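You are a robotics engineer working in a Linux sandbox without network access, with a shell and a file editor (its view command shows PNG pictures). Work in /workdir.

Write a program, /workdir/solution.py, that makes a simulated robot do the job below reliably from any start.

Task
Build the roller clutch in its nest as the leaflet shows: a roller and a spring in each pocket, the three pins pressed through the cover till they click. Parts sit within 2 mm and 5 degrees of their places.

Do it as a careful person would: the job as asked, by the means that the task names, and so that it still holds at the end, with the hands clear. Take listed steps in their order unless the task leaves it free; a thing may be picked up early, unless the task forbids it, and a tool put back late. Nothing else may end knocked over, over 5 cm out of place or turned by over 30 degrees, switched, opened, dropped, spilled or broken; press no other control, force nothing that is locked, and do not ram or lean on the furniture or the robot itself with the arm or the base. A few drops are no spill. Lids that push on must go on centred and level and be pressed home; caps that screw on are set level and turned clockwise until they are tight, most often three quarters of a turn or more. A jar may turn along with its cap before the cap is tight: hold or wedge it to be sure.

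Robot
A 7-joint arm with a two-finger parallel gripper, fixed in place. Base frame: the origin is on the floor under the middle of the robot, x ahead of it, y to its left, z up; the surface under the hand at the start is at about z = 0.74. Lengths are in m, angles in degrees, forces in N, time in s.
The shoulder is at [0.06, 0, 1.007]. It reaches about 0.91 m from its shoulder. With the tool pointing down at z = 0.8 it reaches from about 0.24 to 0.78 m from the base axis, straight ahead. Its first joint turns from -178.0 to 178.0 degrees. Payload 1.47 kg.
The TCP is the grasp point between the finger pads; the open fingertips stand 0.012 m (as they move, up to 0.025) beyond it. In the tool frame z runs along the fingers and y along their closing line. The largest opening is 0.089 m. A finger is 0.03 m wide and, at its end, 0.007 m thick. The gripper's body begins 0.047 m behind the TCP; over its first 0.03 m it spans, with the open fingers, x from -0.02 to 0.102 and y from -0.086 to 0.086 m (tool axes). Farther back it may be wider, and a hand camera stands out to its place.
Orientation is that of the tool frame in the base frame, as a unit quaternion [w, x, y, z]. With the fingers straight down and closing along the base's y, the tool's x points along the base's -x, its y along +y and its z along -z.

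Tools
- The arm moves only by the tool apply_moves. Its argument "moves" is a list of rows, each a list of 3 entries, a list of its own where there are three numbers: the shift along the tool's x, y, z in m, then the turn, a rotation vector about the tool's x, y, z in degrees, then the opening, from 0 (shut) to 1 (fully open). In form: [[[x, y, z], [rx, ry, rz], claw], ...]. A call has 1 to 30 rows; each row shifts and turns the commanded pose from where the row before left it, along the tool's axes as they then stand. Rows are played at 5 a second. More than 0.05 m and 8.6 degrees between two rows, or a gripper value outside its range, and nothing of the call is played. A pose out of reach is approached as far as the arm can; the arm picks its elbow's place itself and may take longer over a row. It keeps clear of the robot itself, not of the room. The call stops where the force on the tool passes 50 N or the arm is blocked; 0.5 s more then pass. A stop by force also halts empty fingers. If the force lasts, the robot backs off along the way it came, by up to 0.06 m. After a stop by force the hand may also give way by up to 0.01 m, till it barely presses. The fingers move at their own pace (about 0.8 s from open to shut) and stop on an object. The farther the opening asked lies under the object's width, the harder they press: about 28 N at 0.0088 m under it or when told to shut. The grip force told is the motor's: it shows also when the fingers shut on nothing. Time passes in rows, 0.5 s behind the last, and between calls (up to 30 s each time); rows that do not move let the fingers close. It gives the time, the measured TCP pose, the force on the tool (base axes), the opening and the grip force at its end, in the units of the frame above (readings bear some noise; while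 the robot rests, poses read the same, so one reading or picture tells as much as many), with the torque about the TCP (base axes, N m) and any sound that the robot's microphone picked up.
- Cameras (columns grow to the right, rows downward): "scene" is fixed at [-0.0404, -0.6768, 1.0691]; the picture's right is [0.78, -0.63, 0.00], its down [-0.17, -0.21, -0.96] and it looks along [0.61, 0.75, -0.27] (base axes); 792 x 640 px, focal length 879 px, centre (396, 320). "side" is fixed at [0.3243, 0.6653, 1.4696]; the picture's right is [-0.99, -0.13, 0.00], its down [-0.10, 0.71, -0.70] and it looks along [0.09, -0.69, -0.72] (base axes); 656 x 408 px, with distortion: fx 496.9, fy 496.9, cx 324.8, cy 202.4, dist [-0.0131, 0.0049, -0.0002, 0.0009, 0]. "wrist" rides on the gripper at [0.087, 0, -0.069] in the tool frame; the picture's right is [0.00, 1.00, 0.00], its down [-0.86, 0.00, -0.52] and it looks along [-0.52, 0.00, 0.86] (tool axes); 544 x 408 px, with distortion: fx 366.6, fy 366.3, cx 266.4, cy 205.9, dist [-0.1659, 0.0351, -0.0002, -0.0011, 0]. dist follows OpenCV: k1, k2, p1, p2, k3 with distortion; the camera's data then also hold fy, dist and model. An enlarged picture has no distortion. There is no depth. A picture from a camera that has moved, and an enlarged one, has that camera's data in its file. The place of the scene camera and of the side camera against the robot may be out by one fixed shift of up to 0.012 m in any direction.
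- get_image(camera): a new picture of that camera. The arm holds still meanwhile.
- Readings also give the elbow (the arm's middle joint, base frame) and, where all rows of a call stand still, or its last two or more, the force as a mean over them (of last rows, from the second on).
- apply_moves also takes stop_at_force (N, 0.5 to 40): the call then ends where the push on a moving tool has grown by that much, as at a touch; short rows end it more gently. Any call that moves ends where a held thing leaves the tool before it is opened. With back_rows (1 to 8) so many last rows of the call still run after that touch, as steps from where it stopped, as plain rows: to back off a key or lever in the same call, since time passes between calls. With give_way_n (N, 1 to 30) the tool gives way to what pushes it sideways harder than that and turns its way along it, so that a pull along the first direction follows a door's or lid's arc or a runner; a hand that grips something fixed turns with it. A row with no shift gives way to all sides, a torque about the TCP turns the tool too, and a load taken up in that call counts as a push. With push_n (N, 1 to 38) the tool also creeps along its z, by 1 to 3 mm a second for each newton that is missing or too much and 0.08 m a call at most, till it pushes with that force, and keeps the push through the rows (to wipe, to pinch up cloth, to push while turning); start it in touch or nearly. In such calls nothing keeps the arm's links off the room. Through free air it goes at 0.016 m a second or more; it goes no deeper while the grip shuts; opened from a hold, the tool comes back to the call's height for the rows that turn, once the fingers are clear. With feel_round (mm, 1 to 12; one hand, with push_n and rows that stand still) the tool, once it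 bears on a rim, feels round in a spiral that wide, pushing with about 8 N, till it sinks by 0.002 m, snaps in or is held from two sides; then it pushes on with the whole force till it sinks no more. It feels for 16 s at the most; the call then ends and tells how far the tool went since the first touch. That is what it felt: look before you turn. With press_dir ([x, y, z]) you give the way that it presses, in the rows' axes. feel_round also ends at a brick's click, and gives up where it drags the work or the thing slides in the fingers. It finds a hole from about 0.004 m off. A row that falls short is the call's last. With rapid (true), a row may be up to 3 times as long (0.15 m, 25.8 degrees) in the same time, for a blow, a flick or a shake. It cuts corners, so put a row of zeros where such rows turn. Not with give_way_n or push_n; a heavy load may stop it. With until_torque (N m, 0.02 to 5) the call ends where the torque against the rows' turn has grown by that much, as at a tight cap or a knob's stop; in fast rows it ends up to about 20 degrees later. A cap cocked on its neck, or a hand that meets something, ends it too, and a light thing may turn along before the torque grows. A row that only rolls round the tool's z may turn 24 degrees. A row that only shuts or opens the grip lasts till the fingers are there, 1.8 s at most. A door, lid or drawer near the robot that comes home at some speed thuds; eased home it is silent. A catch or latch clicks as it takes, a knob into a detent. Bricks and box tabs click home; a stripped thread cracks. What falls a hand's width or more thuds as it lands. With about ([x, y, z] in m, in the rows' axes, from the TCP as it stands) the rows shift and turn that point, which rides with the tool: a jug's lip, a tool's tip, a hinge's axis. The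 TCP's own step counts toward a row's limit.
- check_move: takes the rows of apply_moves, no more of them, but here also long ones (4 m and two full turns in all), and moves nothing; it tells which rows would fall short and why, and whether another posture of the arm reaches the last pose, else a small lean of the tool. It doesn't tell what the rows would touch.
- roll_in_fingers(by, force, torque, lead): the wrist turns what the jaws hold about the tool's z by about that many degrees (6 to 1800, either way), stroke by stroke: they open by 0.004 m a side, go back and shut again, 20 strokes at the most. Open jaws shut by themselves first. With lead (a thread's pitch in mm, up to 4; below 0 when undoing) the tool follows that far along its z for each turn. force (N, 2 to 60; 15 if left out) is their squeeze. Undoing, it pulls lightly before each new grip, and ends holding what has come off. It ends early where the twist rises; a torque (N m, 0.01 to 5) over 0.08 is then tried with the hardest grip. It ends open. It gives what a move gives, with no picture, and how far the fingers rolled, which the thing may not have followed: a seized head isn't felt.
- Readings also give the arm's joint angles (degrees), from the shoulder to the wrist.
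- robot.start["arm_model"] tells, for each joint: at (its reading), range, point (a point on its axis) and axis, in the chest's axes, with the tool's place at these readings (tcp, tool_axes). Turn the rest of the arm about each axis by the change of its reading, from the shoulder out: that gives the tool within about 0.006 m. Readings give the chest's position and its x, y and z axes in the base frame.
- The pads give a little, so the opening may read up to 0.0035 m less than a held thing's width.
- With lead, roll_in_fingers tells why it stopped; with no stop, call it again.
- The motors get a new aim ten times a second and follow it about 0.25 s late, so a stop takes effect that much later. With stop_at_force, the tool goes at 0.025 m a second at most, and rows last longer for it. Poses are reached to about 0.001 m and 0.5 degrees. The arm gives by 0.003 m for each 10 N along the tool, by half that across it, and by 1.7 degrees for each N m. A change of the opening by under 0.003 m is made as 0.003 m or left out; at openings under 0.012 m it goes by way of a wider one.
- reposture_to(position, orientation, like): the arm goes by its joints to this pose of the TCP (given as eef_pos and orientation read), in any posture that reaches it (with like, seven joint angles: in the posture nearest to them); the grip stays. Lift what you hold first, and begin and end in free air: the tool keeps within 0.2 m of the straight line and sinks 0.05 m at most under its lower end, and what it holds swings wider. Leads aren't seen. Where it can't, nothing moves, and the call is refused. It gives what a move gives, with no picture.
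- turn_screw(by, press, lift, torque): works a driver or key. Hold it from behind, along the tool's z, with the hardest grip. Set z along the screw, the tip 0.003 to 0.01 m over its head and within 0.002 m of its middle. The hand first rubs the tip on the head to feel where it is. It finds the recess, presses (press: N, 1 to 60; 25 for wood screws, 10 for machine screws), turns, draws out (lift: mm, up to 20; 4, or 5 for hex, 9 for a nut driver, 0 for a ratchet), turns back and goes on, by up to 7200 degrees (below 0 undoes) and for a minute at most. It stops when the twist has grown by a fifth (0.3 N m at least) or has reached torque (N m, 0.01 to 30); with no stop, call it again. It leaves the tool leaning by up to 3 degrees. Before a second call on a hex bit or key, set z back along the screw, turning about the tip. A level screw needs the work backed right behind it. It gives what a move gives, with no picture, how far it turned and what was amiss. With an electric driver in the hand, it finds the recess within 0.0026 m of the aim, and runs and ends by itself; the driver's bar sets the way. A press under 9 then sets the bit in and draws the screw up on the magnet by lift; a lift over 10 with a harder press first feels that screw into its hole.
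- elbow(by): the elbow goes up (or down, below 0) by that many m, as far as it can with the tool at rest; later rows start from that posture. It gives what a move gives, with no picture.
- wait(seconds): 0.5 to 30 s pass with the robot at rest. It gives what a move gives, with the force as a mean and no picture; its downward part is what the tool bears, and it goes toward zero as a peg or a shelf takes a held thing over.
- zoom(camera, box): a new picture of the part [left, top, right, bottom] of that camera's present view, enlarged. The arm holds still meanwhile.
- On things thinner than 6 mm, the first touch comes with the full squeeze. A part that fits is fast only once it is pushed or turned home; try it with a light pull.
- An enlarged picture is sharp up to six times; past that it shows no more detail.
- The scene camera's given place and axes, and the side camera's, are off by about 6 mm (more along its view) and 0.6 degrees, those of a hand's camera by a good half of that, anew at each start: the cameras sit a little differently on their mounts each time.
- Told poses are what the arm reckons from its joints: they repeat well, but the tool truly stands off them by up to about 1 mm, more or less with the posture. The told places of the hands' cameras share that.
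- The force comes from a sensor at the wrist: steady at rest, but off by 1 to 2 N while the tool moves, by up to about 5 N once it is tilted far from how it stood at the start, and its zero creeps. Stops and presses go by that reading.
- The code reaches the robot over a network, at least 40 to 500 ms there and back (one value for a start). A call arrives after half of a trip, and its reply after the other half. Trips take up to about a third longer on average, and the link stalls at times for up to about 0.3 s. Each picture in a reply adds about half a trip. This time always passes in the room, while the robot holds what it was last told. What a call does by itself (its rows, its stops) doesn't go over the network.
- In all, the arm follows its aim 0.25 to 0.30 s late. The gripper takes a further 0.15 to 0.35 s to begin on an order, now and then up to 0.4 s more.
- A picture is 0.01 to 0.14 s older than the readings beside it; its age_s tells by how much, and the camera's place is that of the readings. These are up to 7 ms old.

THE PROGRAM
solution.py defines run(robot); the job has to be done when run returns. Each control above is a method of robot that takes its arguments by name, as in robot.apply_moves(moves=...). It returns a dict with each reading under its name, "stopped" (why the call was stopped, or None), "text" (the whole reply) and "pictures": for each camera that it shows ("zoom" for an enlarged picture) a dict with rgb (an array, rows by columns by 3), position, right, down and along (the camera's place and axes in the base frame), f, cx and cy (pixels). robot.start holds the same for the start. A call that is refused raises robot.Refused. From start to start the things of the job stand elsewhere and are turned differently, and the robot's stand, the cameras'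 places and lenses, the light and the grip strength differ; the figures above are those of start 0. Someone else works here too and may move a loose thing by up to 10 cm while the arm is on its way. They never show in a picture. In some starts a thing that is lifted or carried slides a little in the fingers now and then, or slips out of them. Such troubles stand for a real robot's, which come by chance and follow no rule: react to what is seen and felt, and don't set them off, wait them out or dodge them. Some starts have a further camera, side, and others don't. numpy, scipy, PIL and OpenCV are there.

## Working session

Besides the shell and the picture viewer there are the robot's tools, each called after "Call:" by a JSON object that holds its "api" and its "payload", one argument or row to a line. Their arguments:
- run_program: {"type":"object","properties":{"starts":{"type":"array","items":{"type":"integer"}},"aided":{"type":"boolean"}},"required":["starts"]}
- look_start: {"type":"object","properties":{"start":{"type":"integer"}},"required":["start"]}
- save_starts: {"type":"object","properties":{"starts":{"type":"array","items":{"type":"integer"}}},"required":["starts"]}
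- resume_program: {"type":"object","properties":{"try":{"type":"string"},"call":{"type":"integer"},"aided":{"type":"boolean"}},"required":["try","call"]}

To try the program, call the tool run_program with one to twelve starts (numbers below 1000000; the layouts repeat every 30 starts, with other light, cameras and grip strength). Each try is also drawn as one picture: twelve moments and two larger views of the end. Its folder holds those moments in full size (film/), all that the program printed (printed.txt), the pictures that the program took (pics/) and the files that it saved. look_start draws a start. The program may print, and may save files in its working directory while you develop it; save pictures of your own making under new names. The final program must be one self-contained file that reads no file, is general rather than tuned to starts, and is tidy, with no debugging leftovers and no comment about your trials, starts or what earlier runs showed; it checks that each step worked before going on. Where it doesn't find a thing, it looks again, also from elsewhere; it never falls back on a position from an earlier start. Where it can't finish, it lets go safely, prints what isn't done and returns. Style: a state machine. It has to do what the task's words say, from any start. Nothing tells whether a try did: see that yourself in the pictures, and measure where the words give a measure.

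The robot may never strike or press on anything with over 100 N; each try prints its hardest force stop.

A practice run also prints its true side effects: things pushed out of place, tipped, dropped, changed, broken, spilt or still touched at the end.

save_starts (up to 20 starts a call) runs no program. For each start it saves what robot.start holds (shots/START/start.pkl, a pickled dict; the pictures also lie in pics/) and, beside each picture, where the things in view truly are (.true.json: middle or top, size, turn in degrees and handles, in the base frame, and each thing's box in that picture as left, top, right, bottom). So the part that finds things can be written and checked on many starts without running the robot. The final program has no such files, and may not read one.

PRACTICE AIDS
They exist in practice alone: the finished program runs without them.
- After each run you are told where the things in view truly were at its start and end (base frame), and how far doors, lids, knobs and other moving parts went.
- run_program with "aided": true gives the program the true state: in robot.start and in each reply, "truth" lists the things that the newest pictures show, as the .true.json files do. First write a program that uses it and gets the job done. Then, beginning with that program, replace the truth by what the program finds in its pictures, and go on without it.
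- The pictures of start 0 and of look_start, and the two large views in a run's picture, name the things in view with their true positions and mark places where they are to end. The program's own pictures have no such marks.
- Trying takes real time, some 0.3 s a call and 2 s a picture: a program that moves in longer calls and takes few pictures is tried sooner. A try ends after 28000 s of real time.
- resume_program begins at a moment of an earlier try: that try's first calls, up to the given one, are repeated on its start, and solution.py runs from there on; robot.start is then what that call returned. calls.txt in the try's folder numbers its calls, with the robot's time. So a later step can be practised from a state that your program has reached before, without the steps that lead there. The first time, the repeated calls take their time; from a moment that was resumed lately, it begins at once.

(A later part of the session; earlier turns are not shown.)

```bash
cd /workdir && cat src/g_plan.py; cat dev/dbg.py
```

```text
# ---------------------------------------------------------------- choosing grasps

@dataclass
class Hold:
    """How a kind of part is held for fitting it."""
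    width: float      # between the pads
    band: tuple       # the heights on the part that the pads can bear on
    tips: tuple       # heights of the fingertips above the part's foot, the best first
    offset: float     # of the part from the middle of the pads, to keep them off the race or the hub
    entered: float    # its foot is in the seat once it is below this height
    pressing: tuple   # opening of the fingers and their greatest force for pressing it home


HOLDS = {
    "ring": Hold(48.0, (0, 8), (2.5,), 0, 43.0, (14, 12)),
    "race": Hold(42.0, (20, 33), (22.5,), 0, 28.0, (30, 15)),
    "cover": Hold(56.6, (6, 17), (8.0,), 0, 47.0, (42, 18)),
    "roller": Hold(12.0, (0, 19), (13.2, 14.7), 7.5, 34.5, (0, 10)),
    "spring": Hold(8.7, (0, 19), (13.2, 14.7), 7.5, 34.5, (0, 8)),
    "pin": Hold(12.0, (16, 25), (18.0,), 5, 42.3, (0, 36)),
}
STEEPEST, SHALLOWEST = 63.0, -27.0


@dataclass(eq=False)
class Grasp:
    """`purpose` is "fit" (into the clutch), "shift" (to a free spot) or "erect" (stand it up on one)."""
    purpose: str
    p: np.ndarray
    yaw: float
    pitch: float
    width: float
    cost: float
    opening: float = 0.0

    @property
    def tool(self):
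        return tool_pose(self.p, self.yaw, self.pitch)


@lru_cache(maxsize=64)
def hand_points(width):
    """Points all over the hand, close together at the fingertips."""
    clouds = []
    for index, (low, high) in enumerate(hand_boxes(width)):
        spacing = (3, 3.5, 8) if index < 4 else (9, 12, 30)
        ticks = [np.linspace(a, b, int((b - a) / step) + 2) for a, b, step in zip(low, high, spacing)]
        clouds.append(np.array(list(product(*ticks))))
    return np.vstack(clouds)


def grasp_points(width):
    """Points on the hand and in the gap between its fingertips, where nothing but the part may be."""
    gap = product(np.linspace(-15, 15, 9), np.linspace(-width / 2, width / 2, int(width / 4) + 1), [fingertip(width)])
    return np.vstack([hand_points(width), list(gap)])


class Obstacles:
    """The map's heights with the loose parts on it, for telling how much room a pose leaves."""
    MARGINS = ((8, 0.0), (4, 0.4), (2, 1.0), (0, 2.5))

    def __init__(self, bench, parts):
        heights = bench.with_parts(parts)
        self.heights = {margin: cv2.dilate(heights, disc(margin)) for margin in (0, 2, 4, 8, 20)}

    def depth(self, points, margin):
        """How deep each point is in the obstacles once they are widened by a margin."""
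        return self.heights[margin][cell_of(points)] - points[..., 2]

    def crowding(self, points):
        """0 with room all round, up to 2.5 for a near miss, and 6 or more for an overlap."""
        for margin, cost in self.MARGINS:
            depth = self.depth(points, margin)
            if depth.max() < -0.7:
                return cost
        return 6 + np.minimum(depth[depth > -0.7] + 1, 10).sum() / 20


def fitting_grasps(part, side):
    """Upright grasps; `side` tells whether the part is to sit on the camera's side of the pads' middle."""
    hold = HOLDS[part.kind]
    yaws = part.pose.yaw + vec(0, 180) if part.kind == "spring" else np.arange(0, 360, 10.0)
    for yaw, (rank, tips) in product(yaws, enumerate(hold.tips)):
        p = part.pose.p - side * hold.offset * toward(yaw)
        p[2] = part.level + tips + fingertip(hold.width)
        yield Grasp("fit", p, yaw, 0.0, hold.width, 0.5 * rank)


def pad_grasps(purpose, point, yaw, pitch, width, cost, floor):
    """Grasps with `point` at various places on the pads that keep the fingertips above `floor`."""
    axes, slope = tool_pose(point, yaw, pitch).axes, np.radians(pitch)
    for across, back in product((0, -4, -7, -10, -11.5, -13, 4, 7, 10, 11.5, 13), (2, 3.5, 5, 7)):
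        if point[2] - back * np.cos(slope) - 15 * abs(np.sin(slope)) - across * np.sin(slope) > floor:
            bite = min(back, 15 - abs(across), 5)
            p = point - axes @ (across, 0, fingertip(width) - back)
            yield Grasp(purpose, p, yaw, pitch, width, cost + 0.25 * (5 - bite) + 0.01 * abs(across))


def width_along(part, yaw):
    if part.kind == "spring" or abs(part.pose.axes[:, 2] @ toward(yaw + 90)) > 0.7:
        return float(np.ptp(part.corners @ toward(yaw + 90)))
    return HOLDS[part.kind].width


def shifting_grasps(part):
    """Grasps, leaning outward if need be, for taking a part elsewhere just as it stands or lies."""
    hold, level = HOLDS[part.kind], part.level
    if part.kind not in SMALL and not part.upright and abs(part.pose.tilt - 90) > 30:
        return
    if part.upright:
        point, floor = part.middle + (part.shape.height / 2 - 3.5) * UP, level + (hold.band[0] if part.kind != "pin" else 0) + 1.2
        yaws = part.pose.yaw + np.arange(0, 360, 90.0) if part.kind == "spring" else np.arange(0, 360, 15.0)
    else:
        point, floor = part.pose((0, 0, np.mean(hold.band))), level + 1.2
        yaws = heading(part.pose.axes[:, 2]) + np.arange(0, 360, 90.0 if part.pose.tilt > 75 else 180.0)
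    for yaw, pitch in product(yaws, (0, 10, 20, 30, 40, 50)):
        if pitch == 0 or abs(wrap(yaw - bearing(point))) < 100:
            backward = part.kind != "roller" and toward(yaw) @ part.pose.axes[:, 2] > 0.5
            yield from pad_grasps("shift", point, yaw, pitch, width_along(part, yaw), 3.2 + 0.02 * pitch + backward, floor)


def erecting_grasps(part):
    """Grasps at the upper end of a part that lies or leans, from which a swing of the wrist stands it up."""
    poses, clear = [part.pose], 0 if part.kind in SMALL else HOLDS[part.kind].band[0] + 0.5
    if part.kind in ("roller", "ring"):
        poses.append(part.pose @ Pose((0, 0, part.shape.height), turn(y=180)))
    for pose in poses:
        point = pose((0, 0, part.shape.height - {"pin": 4.5, "ring": 2.0}.get(part.kind, 3.0)))
        for yaw, swing in ((heading(pose.axes[:, 2]) + 180, -pose.tilt), (heading(pose.axes[:, 2]), pose.tilt)):
            width = width_along(part, yaw)
            for pitch in (*np.arange(SHALLOWEST, STEEPEST + 1, 9.0), -swing):
                if not (SHALLOWEST - 4 <= pitch + swing <= STEEPEST and SHALLOWEST - 10 <= pitch <= STEEPEST):
                    continue
                cost = 0.5 + 0.01 * max(abs(pitch), abs(pitch + swing))
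                for grasp in pad_grasps("erect", point, yaw, pitch, width, cost, part.level + 0.9):
                    tips = grasp.tool([(x, 0, fingertip(width)) for x in (-15, 15)])
                    if pose.inverse()(tips)[:, 2].min() > clear:
                        yield grasp


def toppling_grasps(part):
    """Grasps at the top of a pin or race that stands on its head, from which a swing of the wrist lays it down."""
    point, width = part.pose((0, 0, 3)), {"pin": 6.0, "race": 48.0}[part.kind]
    for yaw, (pitch, then) in product(np.arange(0, 360, 20.0), ((SHALLOWEST, STEEPEST), (STEEPEST, SHALLOWEST))):
        for grasp in pad_grasps("erect", point, yaw, pitch, width, 1.0, part.level + 0.9):
            tool = tool_pose(grasp.p, yaw, then)
            lowest = (tool @ grasp.tool.inverse())(part.corners)[:, 2].min()
            if tool([(x, 0, fingertip(width)) for x in (-15, 15)])[:, 2].min() > lowest + 1.5:
                yield grasp


def settling_grasps(part, side):
    """The grasps that get a part on toward its seat: fitting it if it stands, else standing it up."""
    if part.kind in ("pin", "race") and part.pose.tilt > 135:
        return toppling_grasps(part)
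    return fitting_grasps(part, side) if part.upright else erecting_grasps(part)


def cheapest(grasps, obstacles, limit):
    """The cheapest of these grasps that is within reach, the room that it leaves counted in; None if all pass the limit."""
    best, reachable = None, {}
    for grasp in sorted(grasps, key=lambda grasp: grasp.cost):
        if grasp.cost >= limit:
            break
        attitude = grasp.yaw, grasp.pitch
        if attitude not in reachable:
            reachable[attitude] = within_reach(grasp.tool) and within_reach(grasp.tool.shifted(60 * UP))
        for spare, extra in ((10, 0), (5, 0.5)) if reachable[attitude] else ():
            opening = max(round(grasp.width) + spare, 14)
            lift = grasp.tool.axes[:, 2] * (fingertip(grasp.width) - fingertip(opening))
            cost = grasp.cost + extra + obstacles.crowding(grasp.tool(grasp_points(opening)) + lift)
            if cost < limit:
                best, limit, grasp.opening = grasp, cost, opening
    return best


def best_grasp(part, side, obstacles, shunned, liked_yaw):
    """The best way to take hold of a part; grasps like those in `shunned` have failed before."""
    grasps = [*shifting_grasps(part), *settling_grasps(part, side)]
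    for grasp in grasps:
        grasp.cost += abs(wrap(grasp.yaw - bearing(grasp.p))) / 300 + min(abs(wrap(grasp.yaw - liked_yaw)), 40) / 200
        grasp.cost += 4 * sum(apart(grasp.p, old.p) < 40 and abs(wrap(grasp.yaw - old.yaw)) < 25
                              and grasp.purpose == old.purpose for old in shunned)
    return cheapest(grasps, obstacles, 16)


def ready_for_grasp(part, side, obstacles):
    """Whether a part put down there, give or take a little, needs no further shift."""
    return all(cheapest(settling_grasps(Part(part.kind, Pose(part.pose.p, turn(z=slack) @ part.pose.axes)), side), obstacles, 2.6)
               for slack in (-8, 8))


def free_spot(part, held, pitch, side, bench, obstacles, vacated):
    """The tool pose, at that pitch, for setting a held part down where the next grasp has room."""
    room = ndimage.distance_transform_edt(obstacles.heights[0] == 0) * CELL - part.shape.radius
    radius = from_point(SHOULDER)
    usable = (room > 30) & (radius > 340) & (radius < 640) & (np.abs(GRID[..., 1] - bench.housing.p[1]) < 420)
    for place in vacated:
        usable &= from_point(place) > 40
    cost = np.where(usable & (GRID[..., 0] > 310), from_point(part.middle) - 4 * np.minimum(room, 60), np.inf)[::12, ::12]
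    spots = GRID[::12, ::12].reshape(-1, 3)[np.argsort(cost, axis=None)[:np.isfinite(cost).sum()]]
    second_best = None
    for spot, twist in product(spots, sorted(range(-120, 121, 20), key=abs)):
        axes = tool_pose(spot, bearing(spot) + twist, pitch).axes @ held.axes
        placed = Part(part.kind, resting(part.kind, axes, spot, 0))
        tool = placed.pose @ held.inverse()
        if not (within_reach(tool) and within_reach(tool.shifted(90 * UP))):
            continue
        if obstacles.crowding(tool(hand_points(round(HOLDS[part.kind].width) + 16)) + 3 * UP) > 0:
            continue
        second_best = second_best or tool
        if not placed.upright and placed.pose.tilt < 70 or ready_for_grasp(placed, side, obstacles):
            return tool
    if second_best is None:
        raise Mishap("there is no free spot on the bench")
    return second_best




# ================= development logging
import time as _t, os as _os, sys as _sys, random as _random
_CFG=dict(drop=0,displace=0,drops=0,stop=99,mishaps=5)
#CFG
np.set_printoptions(precision=2,suppress=True,linewidth=200)
_LOG=open('log.txt','w'); _N=[0]; _J=[None]; _T={}; _RNG=_random.Random(); _L={}
_NAMES={'clutch roller':'roller','accordion spring':'spring','bronze thrust ring':'ring','inner race':'race','clutch cover':'cover','locking pin':'pin'}
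def _p(*a): print(*a,file=_LOG,flush=True)
def _draw(v,shape,pose,name):
    im=v.rgb[...,::-1].copy()
    for u in v.trace(shape,pose)[1]: cv2.circle(im,tuple(np.int32(u*16)),13,(0,0,255),-1,cv2.LINE_AA,4)
    cv2.imwrite(f'o{_N[0]:04d}_{name}.jpg',im)
def _things(o):
    t=o.get('truth') or []
    if isinstance(t,dict): t=t.get('things',[])
    return [(_NAMES[x['name']],np.array(x['centre'])*1e3-[0,0,740],x['yaw'],x['tilt']) for x in t if x['name'] in _NAMES]
class _R:
    def __init__(s,r): s.r=r; s.start=r.start; s.Refused=r.Refused; s.drops=0
    def __getattr__(s,k):
        def f(**kw):
            j=_J[0]; o=None
            if k=='apply_moves' and j.arm.gripped and s.drops<_CFG['drops'] and _L.get('state') in('carry','insert'):
                rows=kw['moves']; rate=_CFG['drop'].get(j.part.kind,0) if isinstance(_CFG['drop'],dict) else _CFG['drop']
                at=next((i for i in range(len(rows)) if _RNG.random()<rate),None)
                if at is not None:
                    s.drops+=1; w=(j.arm.width+3.5)/89
                    cut=rows[:at]+[[r[0],r[1],w] for r in (rows[at:at+3]+[[[0,0,0],[0,0,0],0]]*3)[:4]]
                    o=dict(s.r.apply_moves(**{**kw,'moves':cut[:30]})); o['stopped']='INJECTED the held thing left the tool'
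            if o is None: o=getattr(s.r,k)(**kw)
            _N[0]+=1
            if k=='zoom': _T['now']=_things(o); _T.setdefault('all',[]).extend(_T['now'])
            else:
                a=j.arm; p=1000*vec(*o['eef_pos'])-a.origin
                opt={x:y for x,y in kw.items() if x not in('moves','position','orientation','like')}
                extra=[x for x in o if x not in ('stopped','text','clock','eef_pos','orientation','ft_force','ft_torque','grip_width','gripper_force','joint angles','elbow','chest position','chest axes','pictures','truth','mean force',"joints allow a turn about the tool's z of") and not x.startswith('stopped in')]
                _p(f"   #{_N[0]} t{o['clock']} {k} n{len(kw.get('moves',[]))} {opt or ''} p{np.round(p,1)} e{np.round(p-a.aim.p,1)} w{o['grip_width']*1e3:.1f} F{o['ft_force']} J{np.int32(o['joint angles']).tolist()}",(o['stopped'] or '')[:90])
                if extra and k!='elbow': _p('  NOTE',_N[0],{x:o[x] for x in extra})
            return o
        return f
def _wrap(cls,name,after):
    g=getattr(cls,name)
    def f(*a,**k):
        r=g(*a,**k); after(r,*a,**k); return r
    f.__name__=name; setattr(cls,name,f)
def _locals(cls,name,after):
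    """calls after(locals, result) when the method returns"""
    g=getattr(cls,name); code=g.__code__
    def f(*a,**k):
        box={}
        def prof(fr,ev,arg):
            if ev=='return' and fr.f_code is code: box.update(fr.f_locals)
        old=_sys.getprofile(); _sys.setprofile(prof)
        try: return g(*a,**k)
        finally:
            _sys.setprofile(old)
            try: after(box)
            except Exception as e: _p('  (log)',name,repr(e))
    f.__name__=name; setattr(cls,name,f)
def _state(name):
    g=getattr(Job,name)
    def f(s):
        _L['state']=name
        _p(f"{name} #{_N[0]} {s.seat.kind}{s.seats.index(s.seat)}")
        if name=='survey': _T['all']=[]
        if name=='approach' and s.seats.index(s.seat)>=_CFG['stop']: return s.finish
        try: return g(s)
        except Exception as e: _p('!!',name,repr(e)); raise
    f.__name__=name; setattr(Job,name,f)
def _d(p): return f'{p.kind} {np.round(p.middle,1)} y{p.pose.yaw:.0f} t{p.pose.tilt:.0f}{"m" if np.linalg.det(p.pose.axes)<0 else ""} s{p.score:.2f}'
def _near(kind,p):
    c=[t for t in _T.get('now',[]) if t[0]==kind and np.linalg.norm(t[1]-p)<14]
    return min(c,key=lambda t:np.linalg.norm(t[1]-p)) if c else None
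def _surveyed(r,s):
    _p('  parts',' | '.join(_d(p) for p in s.parts if p.score>0.25))
    seen=[]
    for t in _T['all']:
        if any(np.linalg.norm(t[1]-q)<3 for q in seen): continue
        seen.append(t[1])
        if not any(p.kind==t[0] and np.linalg.norm(p.middle-t[1])<7 for p in s.parts+s.built()):
            _p(f'  MISSED {t[0]} {t[1]} r{apart(t[1],s.housing.p):.0f} y{t[2]} t{t[3]}')
_wrap(Job,'search_housing',_surveyed)
_wrap(Job,'survey',lambda r,s:_surveyed(r,s) if s.surveys==1 else 0)
_wrap(Job,'approach',lambda r,s:_p(f'  grasp {s.grasp.purpose} {s.grasp.p} tw{wrap(s.grasp.yaw-bearing(s.grasp.p)):.0f} pitch{s.grasp.pitch} c{s.grasp.cost:.2f} o{s.grasp.opening}') if r==s.pick else 0)
def _sh(b):
    _p(f"  housing {b['self'].housing.p[:2]} yaw{b['self'].housing.yaw:.2f} z{b['pose'].p[2]:.1f} s{b['score']:.2f}")
_locals(Job,'locate_housing',_sh)
def _hd(b):
    s=b['self']; e=b['held']; h=b['tool'].inverse()@b['pose']; m=b['shape'].middle
    t=_near(s.part.kind,(s.arm.pose@e)(m)); tr=f" true{np.round(s.arm.pose.inverse()(t[1]+[0,0,740]-s.arm.origin)-e(m),1)} t{t[3]}" if t else ''
    _p(f"  held exp{e.p} dfoot{h.p-e.p} dmid{h(m)-e(m)} rot{Rotation.from_matrix(h.axes@e.axes.T).as_rotvec(degrees=True)} s{b['score']:.2f}{tr}"); _draw(b['view'],b['shape'],b['pose'],'held')
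_locals(Job,'sight_held',_hd)
_locals(Job,'insert',lambda b:_p(f"  reached {b['reached']:.1f} offset {np.round(turn(z=-b['self'].housing.yaw-b['seat'].outward)@b['offset'],1)[:2]} slant {b['slant']}"))
def _li(b):
    s,seat,e=b['self'],b['seat'],b['error']; t=_near(seat.kind,b['pose'](SHAPES[seat.kind].middle))
    tr=f" true{np.round(b['place'].inverse()(t[1])-SHAPES[seat.kind].middle,1)} y{wrap(t[2]-b['place'].yaw,180 if seat.kind=='spring' else 120):.0f} t{t[3]}" if t else ''
    _p(f"  seat {seat.kind}{s.seats.index(seat)} {int(seat.filled)} d{np.round(e((0,0,19))-19*UP if seat.kind=='roller' else e.p,1)} y{e.yaw if seat.kind!='roller' else e.tilt:.1f} s{b['score']:.2f}{tr}")
_locals(Job,'look_into',_li)
_locals(Job,'press',lambda b:_p(f"  proud {b['proud']:.1f} clicks {b['arm'].clicks}"))
_wrap(Job,'gauge',lambda r,s:_p(f'  origin {s.arm.origin}'))
_ta=Job.tool_at
def _tool_at(s,foot):
    p=_ta(s,foot)
    if s.seat.kind=='roller' and _CFG['displace']:
        t=_L.setdefault(id(s.seat),_RNG.uniform(1.5,9.3) if _RNG.random()<_CFG['displace'] else 0)
        p=p.shifted(t*toward(s.housing.yaw+s.seat.outward+90))
    return p
Job.tool_at=_tool_at
_id=identify
def identify(views,kinds,spot,level,reach,hue=None):
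    r=_id(views,kinds,spot,level,reach,hue)
    if reach in(6,17) and _L['state']=='approach':
        t=_near(kinds[0],r.middle if r else spot)
        _p('  inspect' if reach==6 else '  wider',_d(r) if r else None,'foot',r.level.round(1) if r else '','moved',np.round(r.middle-spot,1) if r else '',f'true{t[1]} y{t[2]} t{t[3]}' if t else '')
        if r:
            for i,v in enumerate(views): _draw(v,r.shape,r.pose,f'part{i}')
    return r
_foh=find_on_housing
def find_on_housing(*a):
    r=_foh(*a); _p('  stray',_d(r)); return r
_cal=reconcile
def reconcile(v,p):
    r=_cal(v,p); _p('  calib',len(v),r[0].p,Rotation.from_matrix(r[0].axes).as_rotvec(degrees=True),r[1].p,r[1].yaw); return r
for _n in ('find_housing','calibrate','survey','search_housing','approach','pick','set_down','carry','insert','press','nudge','check','recover','finish'): _state(_n)
def run(robot):
    import resource,traceback
    _RNG.seed(int(np.asarray(robot.start['pictures']['wrist']['rgb'],int).sum())+_CFG.get('seed',0))
    j=Job(_R(robot)); _J[0]=j; j.MOST_MISHAPS=_CFG['mishaps']
    try: j.run()
    except Exception: _p('CRASH',traceback.format_exc()); raise
    _p('cpu',round(_t.process_time()),'MB',resource.getrusage(0).ru_maxrss//1024,'done',sum(s.done for s in j.seats),'clock',j.arm.reply['clock'])
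```

```bash
cd /workdir && sed -n 1,300p src/h_job.py
```

```text
# ---------------------------------------------------------------- the job

@dataclass(eq=False)
class Seat:
    """A place in the clutch, in the housing's frame."""
    kind: str
    pose: Pose
    rim: float              # the height from which the part is lowered into it
    outward: float = 0.0    # the heading away from the housing's axis
    filled: bool = False    # the part has been seen in it
    felt: bool = False      # the part has been felt to go all the way down
    error: Pose = Pose()    # where the part has been seen, counted from its place
    nudges: int = 0

    @property
    def along(self):
        """How far the top of a roller or spring stands from its place, toward the pocket's wide end."""
        return self.error((0, 0, 19))[1]

    def askew(self, degrees, mm):
        """Whether a roller or spring stands turned or aside in its pocket by more than that."""
        if self.kind == "spring":
            return abs(self.error.yaw) > degrees or self.along < -mm
        return self.kind == "roller" and self.along > 1.5 + mm

    @property
    def done(self):
        return self.filled and self.felt and (self.nudges > 3 or not self.askew(2.5, 1))


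def leaflet_seats():
    """The seats in the order of the leaflet's steps."""
    seats = [Seat("ring", Pose((0, 0, RING_SEAT)), HOUSING_TOP), Seat("race", Pose((0, 0, POCKET_FLOOR)), HOUSING_TOP)]
    for kind, place in (("roller", (30.4, 0.0, POCKET_FLOOR)), ("spring", (30.7, SPRING_PLACE, POCKET_FLOOR))):
        seats += [Seat(kind, Pose(axes=turn(z=angle)) @ Pose(place), HOUSING_TOP, angle) for angle in range(0, 360, 60)]
    seats.append(Seat("cover", Pose((0, 0, HOUSING_TOP), turn(z=FIRST_HOLE)), POCKET_FLOOR + SHAPES["race"].height))
    for angle in FIRST_HOLE + vec(0, 120, 240):
        foot = PIN_CIRCLE * toward(angle) + (HOUSING_TOP + COVER_PLATE - 16) * UP
        seats.append(Seat("pin", Pose(foot), HOUSING_TOP + COVER_PLATE, angle))
    return seats


class Job:
    """A state machine: each state is a method that returns the next one, or None at the end."""
    MOST_MISHAPS, MOST_SEARCHES, MOST_APPROACHES, LOOKING_OPENING = 12, 6, 60, 26

    def __init__(self, robot):
        self.arm = Arm(robot)
        self.seats = leaflet_seats()
        self.housing = self.bench = None
        self.parts, self.shunned, self.vacated = [], [], []
        self.seat, self.part, self.grasp, self.held = self.seats[0], None, None, None
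        self.mishaps = self.searches = self.approaches = self.surveys = self.seen_high = 0
        self.unsure = False

    def run(self):
        state = self.find_housing
        while state:
            try:
                state = state()
            except (Mishap, self.arm.robot.Refused) as trouble:
                print(f"{state.__name__}: {trouble}")
                self.mishaps += 1
                self.unsure = True
                state = self.recover if self.mishaps <= self.MOST_MISHAPS + 3 else None
        missing = [seat.kind for seat in self.seats if not seat.done or seat.askew(5, 2)]
        print("Not done: " + ", ".join(missing) if missing else "The clutch is built.")

    # -- what stands where

    def seats_of(self, *kinds):
        return [seat for seat in self.seats if seat.kind in kinds]

    def roller_beside(self, spring):
        return next(seat for seat in self.seats_of("roller") if seat.outward == spring.outward)

    def built(self):
        return [Part(seat.kind, self.housing @ seat.pose) for seat in self.seats if seat.filled]

    def obstacles(self):
        return Obstacles(self.bench, [part for part in self.parts if part is not self.part and part.score > 0.28] + self.built())

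    def promise(self, part):
        """How likely a part is there and can be had; failures at its place count against it."""
        return part.score - 0.2 * sum(apart(part.middle, old.p) < 25 for old in self.shunned)

    def fitting_turn(self):
        """The tool's yaw at the seat that twists the wrist least, and the side of the pads for the part."""
        straight = bearing(self.housing.p)
        if self.seat.kind in SMALL:
            outward = self.housing.yaw + self.seat.outward
            return (outward, -1) if abs(wrap(outward - straight)) < 80 else (outward + 180, 1)
        if self.seat.kind == "cover" and self.held:
            error = (self.housing @ self.seat.pose).yaw - (tool_pose(UP, straight) @ self.held).yaw
            return straight + wrap(error, 120), 0
        return straight, 0

    def righting_pitch(self):
        """The tool's pitch at which the held part stands upright."""
        axis = self.held.axes[:, 2]
        return wrap(np.degrees(np.arctan2(axis[0], -axis[2])), 180 if self.part.kind in ("roller", "ring") else 360)

    def tool_at(self, foot):
        """The tool pose that has the held part upright over its seat with its foot at that height."""
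        tool = tool_pose((0, 0, 0), self.fitting_turn()[0], self.righting_pitch())
        return tool.shifted((*self.housing(self.seat.pose.p)[:2], foot) - (tool @ self.held).p)

    # -- getting about

    def hand_cloud(self):
        """Points on the hand and on what it holds, in the tool frame."""
        points = hand_points(round(max(self.arm.width, self.arm.opening)))
        return np.vstack([points, self.held(self.part.shape.hull)]) if self.held else points

    def above(self, pose, gap, margin, obstacles):
        """That pose, raised as far as needed to keep the hand and its load `gap` above all that is within `margin`."""
        return pose.shifted(max(obstacles.depth(pose(self.hand_cloud()), margin).max() + gap, 0) * UP)

    def travel(self, *goals):
        """Goes up, across by way of these poses and down to the last, clear of everything on the map."""
        arm, obstacles, cloud = self.arm, self.obstacles(), self.hand_cloud()
        for stops in ([arm.aim, *goals], [arm.aim, drawn_in(arm.aim), *goals[:-1], drawn_in(goals[-1]), goals[-1]]):
            route, easy = [], True
            for start, goal in zip(stops, stops[1:]):
                way = [start] + arm.way(start, goal, 25, 10)
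                height = max(pose.p[2] + max(obstacles.depth(pose(cloud), 20).max() + 14, 50 - pose(cloud)[:, 2].min())
                             for pose in way)
                way = [pose.shifted(max(height - pose.p[2], 0) * UP) for pose in way]
                route, easy = route + [way[0], way[-1]], easy and all(map(within_reach, way[1:-1]))
            if easy:
                break
        arm.move(*route, goals[-1], brisk=not self.held)

    def way_round(self, goal):
        """Poses that bring a small part round the housing to its seat, never over the bore or other pockets."""
        start, centre = self.arm.aim, self.housing.p * (1, 1, 0)
        outward = heading(self.housing(self.seat.pose.p) - centre)
        sweep = wrap(heading(start.p - centre) - outward)
        angles = [outward + np.sign(sweep) * angle for angle in (125, 75, 25) if angle < abs(sweep) - 10]
        first, last = (wrap(pose.yaw - bearing(pose.p)) for pose in (start, goal))
        poses = []
        for angle, twist in zip(angles, np.linspace(first, last, len(angles) + 1)[1:]):
            place = centre + 85 * toward(angle) + goal.p[2] * UP
            poses.append(tool_pose(place, bearing(place) + twist))
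        return poses

    def let_go(self, lift):
        """Eases the grip and then opens it a little, so that the fingers guide the part as it drops."""
        width = self.arm.width
        for opening in (width - 2, width + 1.3, max(width + 7, 16)):
            self.arm.grip(opening)
        self.held = None
        self.arm.move(self.arm.aim.shifted(lift * UP), settle=1)

    # -- looking

    def sweep(self, radius, pitch, angles):
        """Pictures of strips of the bench from high up."""
        views = []
        for angle in angles:
            self.arm.move(camera_over(around_shoulder(radius, angle, 340), angle, pitch), brisk=True)
            views += [self.arm.zoom([left, 0, left + 290, 218]) for left in (0, 254)]
        return views

    def look_down(self, twist, pitch, height):
        """A picture of the whole housing from above, with the tool so turned."""
        top, yaw = self.housing((0, 0, HOUSING_TOP)), bearing(self.housing.p) + twist
        pose = camera_over(top + height * (UP + np.tan(np.radians(19 - pitch)) * toward(yaw)), yaw, pitch)
        self.arm.opening = self.LOOKING_OPENING
        self.arm.raise_elbow()
        if self.bench:
            self.travel(self.above(pose, 10, 8, self.obstacles()))
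        else:
            self.arm.move(pose, brisk=True)
        return self.arm.look_at(top, 58)

    def locate_housing(self, view):
        """Takes the housing's place from a picture that shows it clearly; it has some play in its nest."""
        view, cover = view.copy(), self.seats_of("cover")[0]
        for part in self.built():
            if part.kind in ("race", "pin"):
                view.hide(part.corners[part.corners[:, 2] > HOUSING_TOP])
        if self.held:
            view.hide((view.tool @ self.held)(self.part.shape.hull * 1.05))
        shape, within = (SHAPES["cover"], cover.pose) if cover.filled else (SHAPES["housing"], Pose())
        pose, score = match(view, shape, self.housing @ within, 3, STANDING)
        if score > 0.3:
            pose = pose @ within.inverse()
            self.housing = Pose(pose.p * (1, 1, 0), turn(z=pose.yaw))

    def look_into(self, seat, view):
        """Notes whether the seat has its part; `view` shows the housing from straight above."""
        place, hue = self.housing @ seat.pose, self.bench.hue
        if seat.kind in ("roller", "spring"):
            view = self.arm.look_at(place((0, 3, 19)), 16)
        starts = {"roller": [Pose((0, along, 0)) for along in (0, 2.5, 5, 7.5, 10)]
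                  + [resting("roller", turn(x=-lean), vec(0, 5.5, 0), 0) for lean in (29, 42)],
                  "spring": [Pose(axes=turn(z=angle)) for angle in (0, -8, 8)],
                  "pin": [Pose(proud * UP) for proud in (0, 5, 10)]}.get(seat.kind, [Pose()])
        shape = SHAPES.get(seat.kind + " end", SHAPES[seat.kind])
        play = LEVEL if seat.kind in ("roller", "spring") else STANDING
        pose, score = max((match(view, shape, place @ start, 1.5, play) for start in starts), key=lambda trial: trial[1])
        error = seat.error = place.inverse() @ pose
        if seat.kind == "ring":
            seat.filled = score > 0.4 and colour_at([view], pose((20.5, 0, 8)), hue)[0] < -0.5 and error.p[2] < 4
        elif seat.kind == "spring":
            seat.filled = score > 0.4 and colour_at([view], pose((0, 0, 19)), hue)[0] > 0.4 and apart(error.p, (0, 0)) < 2.2
        elif seat.kind == "roller":
            seat.filled = score > 0.45
        else:
            seat.filled = score > 0.34 and abs(error.yaw) < (1.8 if seat.kind == "cover" else 180)
        seat.felt = seat.felt and seat.filled

    def viewpoints(self, yaw, pitch):
        """Two tool poses for a close look at the chosen part, turned as near to `yaw` as leaves the sight free."""
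        middle, small = self.part.middle, self.part.kind in SMALL
        others, everything = self.obstacles(), Obstacles(self.bench, self.parts + self.built())
        inward = np.sign(450 - apart(middle, SHOULDER)) * toward(bearing(middle))
        choices = []
        for aside, lean in product(sorted(range(-150, 181, 30), key=abs), (pitch, 20, 35)):
            poses, cost = [], abs(aside) / 30 + abs(lean - pitch) / 15
            for slant in np.radians(vec(8, 28) - lean if small else vec(16, 24) - lean):
                eye = middle + (135 if small else 165) * (np.cos(slant) * UP + np.sin(slant) * toward(yaw + aside))
                nearer = (self.above(camera_over(eye + way * inward, yaw + aside, lean), 10, 20, everything)
                          for way in range(0, 80, 8))
                poses.append(next(filter(within_reach, nearer), None))
                if poses[-1]:
                    sight = np.linspace(middle + 5 * UP, poses[-1](MOUNT.p), 50)
                    cost += sum((others.depth(sight, margin) > 0).sum() for margin in (0, 4, 8)) / 1.5
            choices += [(cost, poses)] * all(poses)
            if choices and min(cost for cost, _ in choices) <= abs(aside) / 30:
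                break
        if not choices:
            raise Mishap(f"the {self.part.kind} is out of reach")
        return min(choices, key=lambda choice: choice[0])[1]

    def inspect(self, yaw, pitch):
        """Measures the chosen part in two close pictures, the tool turned as it will be for the grasp."""
        part, views = self.part, []
        for pose in self.viewpoints(yaw, pitch):
            self.travel(pose)
            views.append(self.arm.look_at(part.middle, part.shape.radius + 16))
        for reach in (6, 17):
            found = identify(views, [part.kind], part.middle, part.level if part.level > 6 else 0, reach, self.bench.hue)
            if found and found.score > (0.42 if part.kind in SMALL else 0.33):
                if min(fit([view], part.shape, found.pose, LEVEL, 0.6)[1] for view in views) > 0.25:
                    break
        else:
            return None
        floors = (0, PLATE_TOP, HOUSING_TOP + COVER_PLATE * (part.kind == "pin"))
        self.seen_high = next((found.level - floor for floor in floors if abs(found.level - floor) < 3.5), 0)
        return found.pose.shifted(-self.seen_high * UP)

    def sight_held(self):
        """Looks at the part in the fingers and notes where it has slid or swung; tells whether it was seen."""
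        shape, held = self.part.shape, self.held
        view = self.arm.look_at((self.arm.pose @ held)(shape.middle), shape.radius + 12)
        tool = view.tool.shifted(self.seen_high * (self.grasp.tool.axes[2] @ view.tool.axes.T))
        middle = held(shape.middle)
        swung = [Pose(middle, turn(y=angle)) @ held.shifted(-middle) for angle in (0, -8, 8, -16, 16, -28, 28)]
        slid = [slide([view], shape, tool @ pose, 8, 0.8) for pose in swung]
        pose = max(slid, key=lambda trial: trial[1] + 0.03 * (trial is slid[0]))[0]
        pose, score = fit([view], shape, pose, vec(4, 1, 4, 2, 15, 10), 1.2, tool.axes)
        if score < 0.3:
            return False
        seen, sight = tool.inverse() @ pose, held.p - MOUNT.p
        change = seen @ held.inverse()
        across = np.linalg.norm(np.cross(seen.p - held.p, sight)) / np.linalg.norm(sight)
        if across > 1.7 or np.linalg.norm(seen.p - held.p) > 3.5 or change.tilt > 3.5:
            self.held = seen
        elif self.part.kind == "cover":
            self.held = Pose(held.p, turn(z=change.yaw) @ held.axes)
        return True

    # -- states: getting to know the bench

    def find_housing(self):
        self.arm.opening = self.LOOKING_OPENING
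        for radius, angle in product((545, 470, 620), (0, 20, -20)):
            views = self.sweep(radius, 16, [angle]) + [self.arm.zoom([127, 0, 417, 218])]
            found = find_large(views, "housing", GRID[..., 0] < 690)
            if found.score > 0.3 and seeing(views, found.pose((0, 0, HOUSING_TOP)), margin=35):
                self.housing = found.pose
                return self.calibrate
        print("The housing is nowhere to be seen.")
        return self.finish

    def calibrate(self):
        """Finds how the camera sits on the hand by looking at the housing from all sides."""
        self.arm.mount_error = Pose()
        stands = ((0, 10, 165), (-110, 0, 170), (-70, 30, 150), (-45, 0, 135), (45, 0, 135), (70, 30, 150), (110, 0, 170))
        self.arm.mount_error, self.housing = sight_mount([self.look_down(*stand) for stand in stands], self.housing)
        return self.gauge

    def gauge(self):
        """Touches the top of the housing, and from then on counts heights from the bench under it."""
        arm, top = self.arm, self.housing((0, 0, HOUSING_TOP))
        arm.opening = 66
        goal = tool_pose(top + fingertip(arm.opening) * UP, bearing(top))
        arm.move(goal.shifted(40 * UP), goal.shifted(5 * UP))
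```

```bash
cd /workdir && sed -n 301,600p src/h_job.py
```

```text
        arm.feel(goal.shifted(-4.5 * UP), force=3, stride=1.0)
        level = arm.pose.p[2] - fingertip(arm.width) - HOUSING_TOP
        arm.move(goal.shifted(60 * UP), settle=1)
        arm.origin = arm.origin + level * UP
        arm.aim, self.housing.p[2] = arm.aim.shifted(-level * UP), 0
        return self.survey

    def survey(self):
        """Maps the bench and all loose parts; each survey looks from other places than the last."""
        self.arm.rise(240)
        self.arm.opening = self.LOOKING_OPENING
        self.surveys += 1
        stagger, views = (0, 30, -25, 15, -10)[(self.surveys - 1) % 5], []
        for (radius, pitch), way in zip(((365, 8), (455, 16), (585, 16), (690, 24)), (1, -1, 1, -1)):
            self.arm.unwind()
            radius += stagger
            ends = np.degrees(np.arcsin(np.clip((self.housing.p[1] + vec(-310, 310) + stagger) / radius, -0.8, 0.8)))
            count = int(np.radians(ends[1] - ends[0]) * radius / 240) + 2
            views += self.sweep(radius, pitch, np.linspace(*ends, count)[::way])
        self.bench = self.bench or Bench(self.housing, views)
        self.bench.learn(views)
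        kinds = [seat.kind for seat in self.seats_of("cover", "race", "ring")[::-1] if not seat.filled]
        larger = find_large_parts(views, self.bench, kinds, [old.p for old in self.shunned if old.purpose == "look"])
        self.bench.settle(larger)
        self.part, self.parts = None, larger + find_small_parts(views, self.bench, larger)
        return self.choose if self.surveys == 1 else self.search_housing

    def search_housing(self):
        """Looks for a part that has come down on the clutch itself."""
        if not all(seat.filled for seat in self.seats_of(self.seat.kind)):
            views = [self.look_down(twist, pitch, 190) for twist, pitch in ((70, 0), (0, 19), (-70, 0))]
            stray = find_on_housing(views, self.seat.kind, self.bench, self.built())
            if stray.score > 0.4:
                self.parts.append(stray)
        return self.choose

    # -- states: fetching a part

    def choose(self):
        """Takes the next seat in the leaflet's order, and the likeliest part for it."""
        self.unsure = False
        seat = next((seat for seat in self.seats if not seat.done), None)
        if seat is None:
            return self.finish
        if seat is not self.seat:
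            self.seat, self.vacated, self.mishaps, self.searches, self.approaches = seat, [], 0, 0, 0
        parts = [part for part in self.parts if part.kind == seat.kind and self.promise(part) > 0.28 - 0.12 * self.searches]
        strays = [part for part in parts if part.level > 28]
        if seat.filled and not strays:
            return self.nudge if seat.felt else self.press
        self.part = max(strays or parts, key=self.promise, default=None)
        self.approaches += bool(self.part)
        self.searches += not self.part
        if self.searches > self.MOST_SEARCHES or self.approaches > self.MOST_APPROACHES:
            print(f"No {seat.kind} can be found and fetched.")
            return self.finish
        return self.approach if self.part else self.survey

    def approach(self):
        """Looks closely at the part and settles on a grasp."""
        arm, part, side = self.arm, self.part, self.fitting_turn()[1]
        arm.opening = self.LOOKING_OPENING
        arm.unwind()
        grasp = best_grasp(part, side, self.obstacles(), self.shunned, bearing(part.middle))
        doubt = Grasp("look", part.middle, 0, 0, 0, 0)
        self.shunned.append(doubt)
        for _ in range(3):
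            yaw, pitch = (grasp.yaw, np.clip(grasp.pitch, 0, 35)) if grasp else (bearing(part.middle), 30)
            pose = self.inspect(yaw, pitch)
            if pose is None:
                self.parts.remove(part)
                if part.score < 0.4:
                    return self.choose
                raise Mishap(f"the {part.kind} is not where it was seen")
            moved = apart(pose(part.shape.middle), part.middle) > 7
            part.pose, part.score = pose, 1.0
            self.parts = [part] + [other for other in self.parts
                                   if apart(other.middle, part.middle) > (9 if other.score > 0.45 else 17)]
            if part.kind not in SMALL:
                self.bench.settle([part])
            grasp = best_grasp(part, side, self.obstacles(), self.shunned, yaw)
            if grasp is None:
                doubt.purpose = "none"
                raise Mishap(f"the {part.kind} cannot be grasped where it is")
            if abs(wrap(grasp.yaw - yaw)) < 12 and not moved:
                break
        self.shunned.remove(doubt)
        self.grasp = grasp
        return self.pick

    def pick(self):
        arm, grasp, part = self.arm, self.grasp, self.part
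        arm.opening = grasp.opening
        over = grasp.tool.shifted((part.corners[:, 2].max() + 4 - grasp.tool(hand_points(grasp.opening))[:, 2].min()) * UP)
        self.shunned.append(grasp)
        self.travel(self.above(over, 3, 8, self.obstacles()))
        if not arm.feel(grasp.tool, force=4) and arm.pose.p[2] > grasp.p[2] + 1.5:
            raise Mishap(f"the fingers met something on their way down to the {part.kind}")
        arm.grip(0)
        if not grasp.width - 3.5 < arm.width < grasp.width + 2:
            raise Mishap(f"the fingers closed to {arm.width:.1f} mm, not on the {part.kind}")
        self.shunned.pop()
        arm.gripped = arm.width
        self.held = arm.pose.inverse() @ part.pose
        self.held.p[1] -= self.held(part.shape.middle)[1]
        return self.carry if grasp.purpose == "fit" and not self.seat.filled else self.set_down

    def set_down(self):
        """Takes the held part to a free spot, and stands it up there if the grasp allows that."""
        arm, part = self.arm, self.part
        stays_lying = self.grasp.purpose == "shift" and not part.upright

        def place():
            pitch = self.grasp.pitch if stays_lying else np.clip(self.righting_pitch(), SHALLOWEST - 8, STEEPEST + 4)
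            return free_spot(part, self.held, pitch, self.fitting_turn()[1], self.bench, self.obstacles(), self.vacated)

        self.vacated.append(part.middle)
        goal, before = place(), self.held
        self.travel(goal.shifted(12 * UP))
        if self.sight_held() and self.held is not before:
            goal = place()
            self.travel(goal.shifted(12 * UP))
        arm.move(goal.shifted(5 * UP))
        arm.feel(goal.shifted(-3 * UP), force=2, stride=1.0)
        part.pose = arm.pose @ self.held
        self.let_go(25)
        return self.recover if self.unsure else self.choose

    # -- states: fitting it

    def carry(self):
        """Brings the part over its seat, and measures the housing and the part in the fingers there."""
        arm, seat, before = self.arm, self.seat, self.held
        goal = self.tool_at(seat.rim + 12)
        if seat.kind in SMALL:
            self.travel(*self.way_round(goal), goal)
            self.locate_housing(arm.look_at(self.housing((0, 0, HOUSING_TOP)), 52))
        else:
            self.travel(goal)
        if not self.sight_held() or abs(self.righting_pitch()) > 8 or abs(self.held.p[0] - before.p[0]) > 4:
            raise Mishap(f"the {seat.kind} sits badly in the fingers")
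        return self.insert

    def wedge_in(self, offset, slant):
        """Slips the spring in at a slant between the pocket's end and a roller that is in its way."""
        frame, edge = self.housing @ self.seat.pose, vec(0, -4.35, 0)
        upright = frame.inverse() @ self.tool_at(POCKET_FLOOR).shifted(offset)

        def leaning(angle, along, depth):
            """The spring's low edge that far from the pocket's end and that deep in it."""
            place = (0, POCKET_END - SPRING_PLACE - along, HOUSING_TOP - POCKET_FLOOR - depth)
            return frame @ Pose(place, turn(x=angle)) @ Pose(-edge) @ upright

        width, slope = 8.7 * np.cos(np.radians(slant)), np.tan(np.radians(slant))
        self.arm.move(self.tool_at(self.seat.rim + 6), leaning(slant, 0.5, -3))
        way = [leaning(slant, 0.5, 0.5 * slope - 0.3), leaning(slant, width + 0.5, (width + 0.5) * slope - 0.5)]
        way += [leaning(angle, 8.7 * np.cos(np.radians(angle)) + 0.5, width * slope) for angle in np.linspace(slant, 0, 5)[1:]]
        return self.arm.feel(*way, force=12, stride=1.0)

    def attempts(self):
        """Offsets from the seat (outward, round the housing) to try in turn, each with a slant for a spring."""
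        offsets = [(0, 0), (0.8, 0), (-0.8, 0), (0, 0.8), (0, -0.8), (1.7, 0), (-1.7, 0), (0, 1.6), (0, -1.6)]
        straight = [(offset, 0) for offset in offsets]
        if self.seat.kind != "spring":
            return straight
        crowding = self.roller_beside(self.seat).along
        slanted = [((out, 0), 20 if crowding < 5 else 30) for out in (0, 0.7, -0.7, 0, 1.3, -1.3)]
        return straight[:4] + slanted[:3] + straight[5:7] if crowding < 1.2 else slanted

    def insert(self):
        """Lowers the part into its seat as far as the fingers can follow, trying round about where it catches."""
        arm, seat = self.arm, self.seat
        floor = HOUSING_TOP + COVER_PLATE * (seat.kind in ("pin", "cover"))
        tips = self.tool_at(0)(hand_points(round(arm.width)))[:, 2].min()
        foot = max(seat.pose.p[2] - 1.0, floor + 0.6 - tips)
        deep = 41.0 if seat.kind == "pin" else foot + (0.8 if seat.kind == "ring" else 2.2)
        for offset, slant in self.attempts():
            offset = turn(z=self.housing.yaw + seat.outward) @ (*offset, 0)
            arm.move(self.tool_at(seat.rim + 2.5).shifted(offset))
            unloaded = arm.force
            if slant and not self.wedge_in(offset, slant):
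                arm.move(arm.aim.shifted(6 * UP), settle=1)
                continue
            arm.feel(self.tool_at(foot).shifted(offset), force=4, stride=1.2)
            arm.work_down(self.tool_at(deep).p[2], unloaded, 14 if seat.kind in ("pin", "cover") or slant else 8)
            reached = (arm.pose @ self.held).p[2]
            if reached < HOLDS[seat.kind].entered:
                arm.relax(unloaded)
                self.let_go(seat.rim + self.part.shape.height + 3 - reached - tips)
                self.parts.remove(self.part)
                seat.felt = seat.kind in ("roller", "spring") and reached < deep + 0.5
                return self.check if seat.felt else self.press
            arm.move(arm.aim.shifted((seat.rim + 2.5 - reached + arm.pose.p[2] - arm.aim.p[2]) * UP), settle=1)
        raise Mishap(f"the {seat.kind} does not go into its place")

    def press(self):
        """Presses the part home with the fingertips, and feels whether its top is where it should be."""
        arm, seat, hold = self.arm, self.seat, HOLDS[self.seat.kind]
        top = seat.pose.p[2] + SHAPES[seat.kind].height
        top = max(top, HOUSING_TOP) if seat.kind in SMALL else top
        spot = self.housing(seat.pose.p + hold.offset * toward(seat.outward))
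        goal = tool_pose((*spot[:2], top + fingertip(hold.pressing[0])), self.fitting_turn()[0])
        arm.grip(hold.pressing[0])
        self.travel(goal.shifted(max(62 - top, 18) * UP))
        unloaded, clicks = arm.force, arm.clicks
        if arm.feel(goal.shifted(4 * UP), force=4, stride=2.5):
            arm.feel(goal.shifted(-3 * UP), force=4, stride=1.0)
        arm.work_down(goal.p[2] + 0.8, unloaded, hold.pressing[1])
        proud = arm.pose.p[2] - goal.p[2]
        arm.move(goal.shifted(max(70 - top, 25) * UP), settle=1)
        seat.felt = -2 < proud < (1.9 if arm.clicks > clicks else 1.4)
        if not seat.felt:
            raise Mishap(f"the top of the {seat.kind} is {proud:.1f} mm off its height")
        return self.check

    def stroke(self, lean, outward, top, start, end, pressure):
        """Draws the inner edge of the shut fingertips along the pocket, bearing lightly on what is at that height."""
        arm, (yaw, side) = self.arm, self.fitting_turn()
        tool, frame = tool_pose((0, 0, 0), yaw, -side * lean), self.housing @ self.seat.pose

        def edge_at(along, height):
            return tool.shifted(frame((outward, along, height - POCKET_FLOOR)) - tool((15 * side, 0, fingertip(0))))

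        arm.grip(0)
        self.travel(edge_at(start, top + 26))
        arm.move(edge_at(start, top + 4))
        arm.feel(edge_at(start, top - 3), force=2, stride=0.5)
        level = top + arm.pose.p[2] - edge_at(start, top).p[2] - pressure / 3.3
        arm.move(edge_at(start, level))
        arm.feel(edge_at(end, level), force=7, stride=0.6)
        arm.move(arm.aim.shifted(26 * UP), settle=1)

    def nudge(self):
        """Lays a spring flat against the pocket's end; tips a leaning roller back, or draws it to its place."""
        seat = self.seat
        seat.nudges += 1
        if seat.kind == "spring":
            self.stroke(20, 0, HOUSING_TOP - 1, -5.5, -2.5, 4)
        elif seat.error.tilt > 10 or seat.along > 7.5 and seat.nudges == 1:
            self.stroke(0, -7, HOUSING_TOP, 25, 8, 2)
        else:
            self.stroke(20, 0, HOUSING_TOP - 1, min(seat.along + 1.5, 8), 0.5, 4)
        return self.check

    def check(self):
        """Looks whether the part is in its seat; after a mishap, and at the end of a step, at all seats of its kind."""
        seat, alike = self.seat, self.seats_of(self.seat.kind)
        twist = np.clip(wrap(self.arm.aim.yaw - bearing(self.housing.p)), -70, 70)
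        view = self.look_down(twist, 19, 160)
        if seat.kind != "cover":
            self.locate_housing(view)
        for other in alike if self.unsure or seat is alike[-1] else [seat]:
            self.look_into(other, view)
            if other.kind == "spring":
                self.look_into(self.roller_beside(other), view)
        if seat.kind == "cover" and seat.filled:
            self.locate_housing(view)
        if self.unsure:
            return self.survey
        if not seat.filled:
            raise Mishap(f"the {seat.kind} is not seen in its place")
        return self.choose

    # -- states: trouble and the end

    def recover(self):
        """Sets down what is still held, gets clear and looks at everything afresh."""
        arm = self.arm
        if arm.gripped and self.mishaps <= self.MOST_MISHAPS + 1:
            arm.move(arm.aim.shifted(30 * UP))
            return self.set_down
        self.held = None
        arm.grip(min(arm.width + 8, FULL_OPENING))
        arm.rise(150)
        if self.mishaps > self.MOST_MISHAPS:
            return self.finish
        arm.unwind()
        return self.check if self.bench else self.find_housing

    def finish(self):
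        self.arm.rise(220)
        return None


def run(robot):
    Job(robot).run()
```

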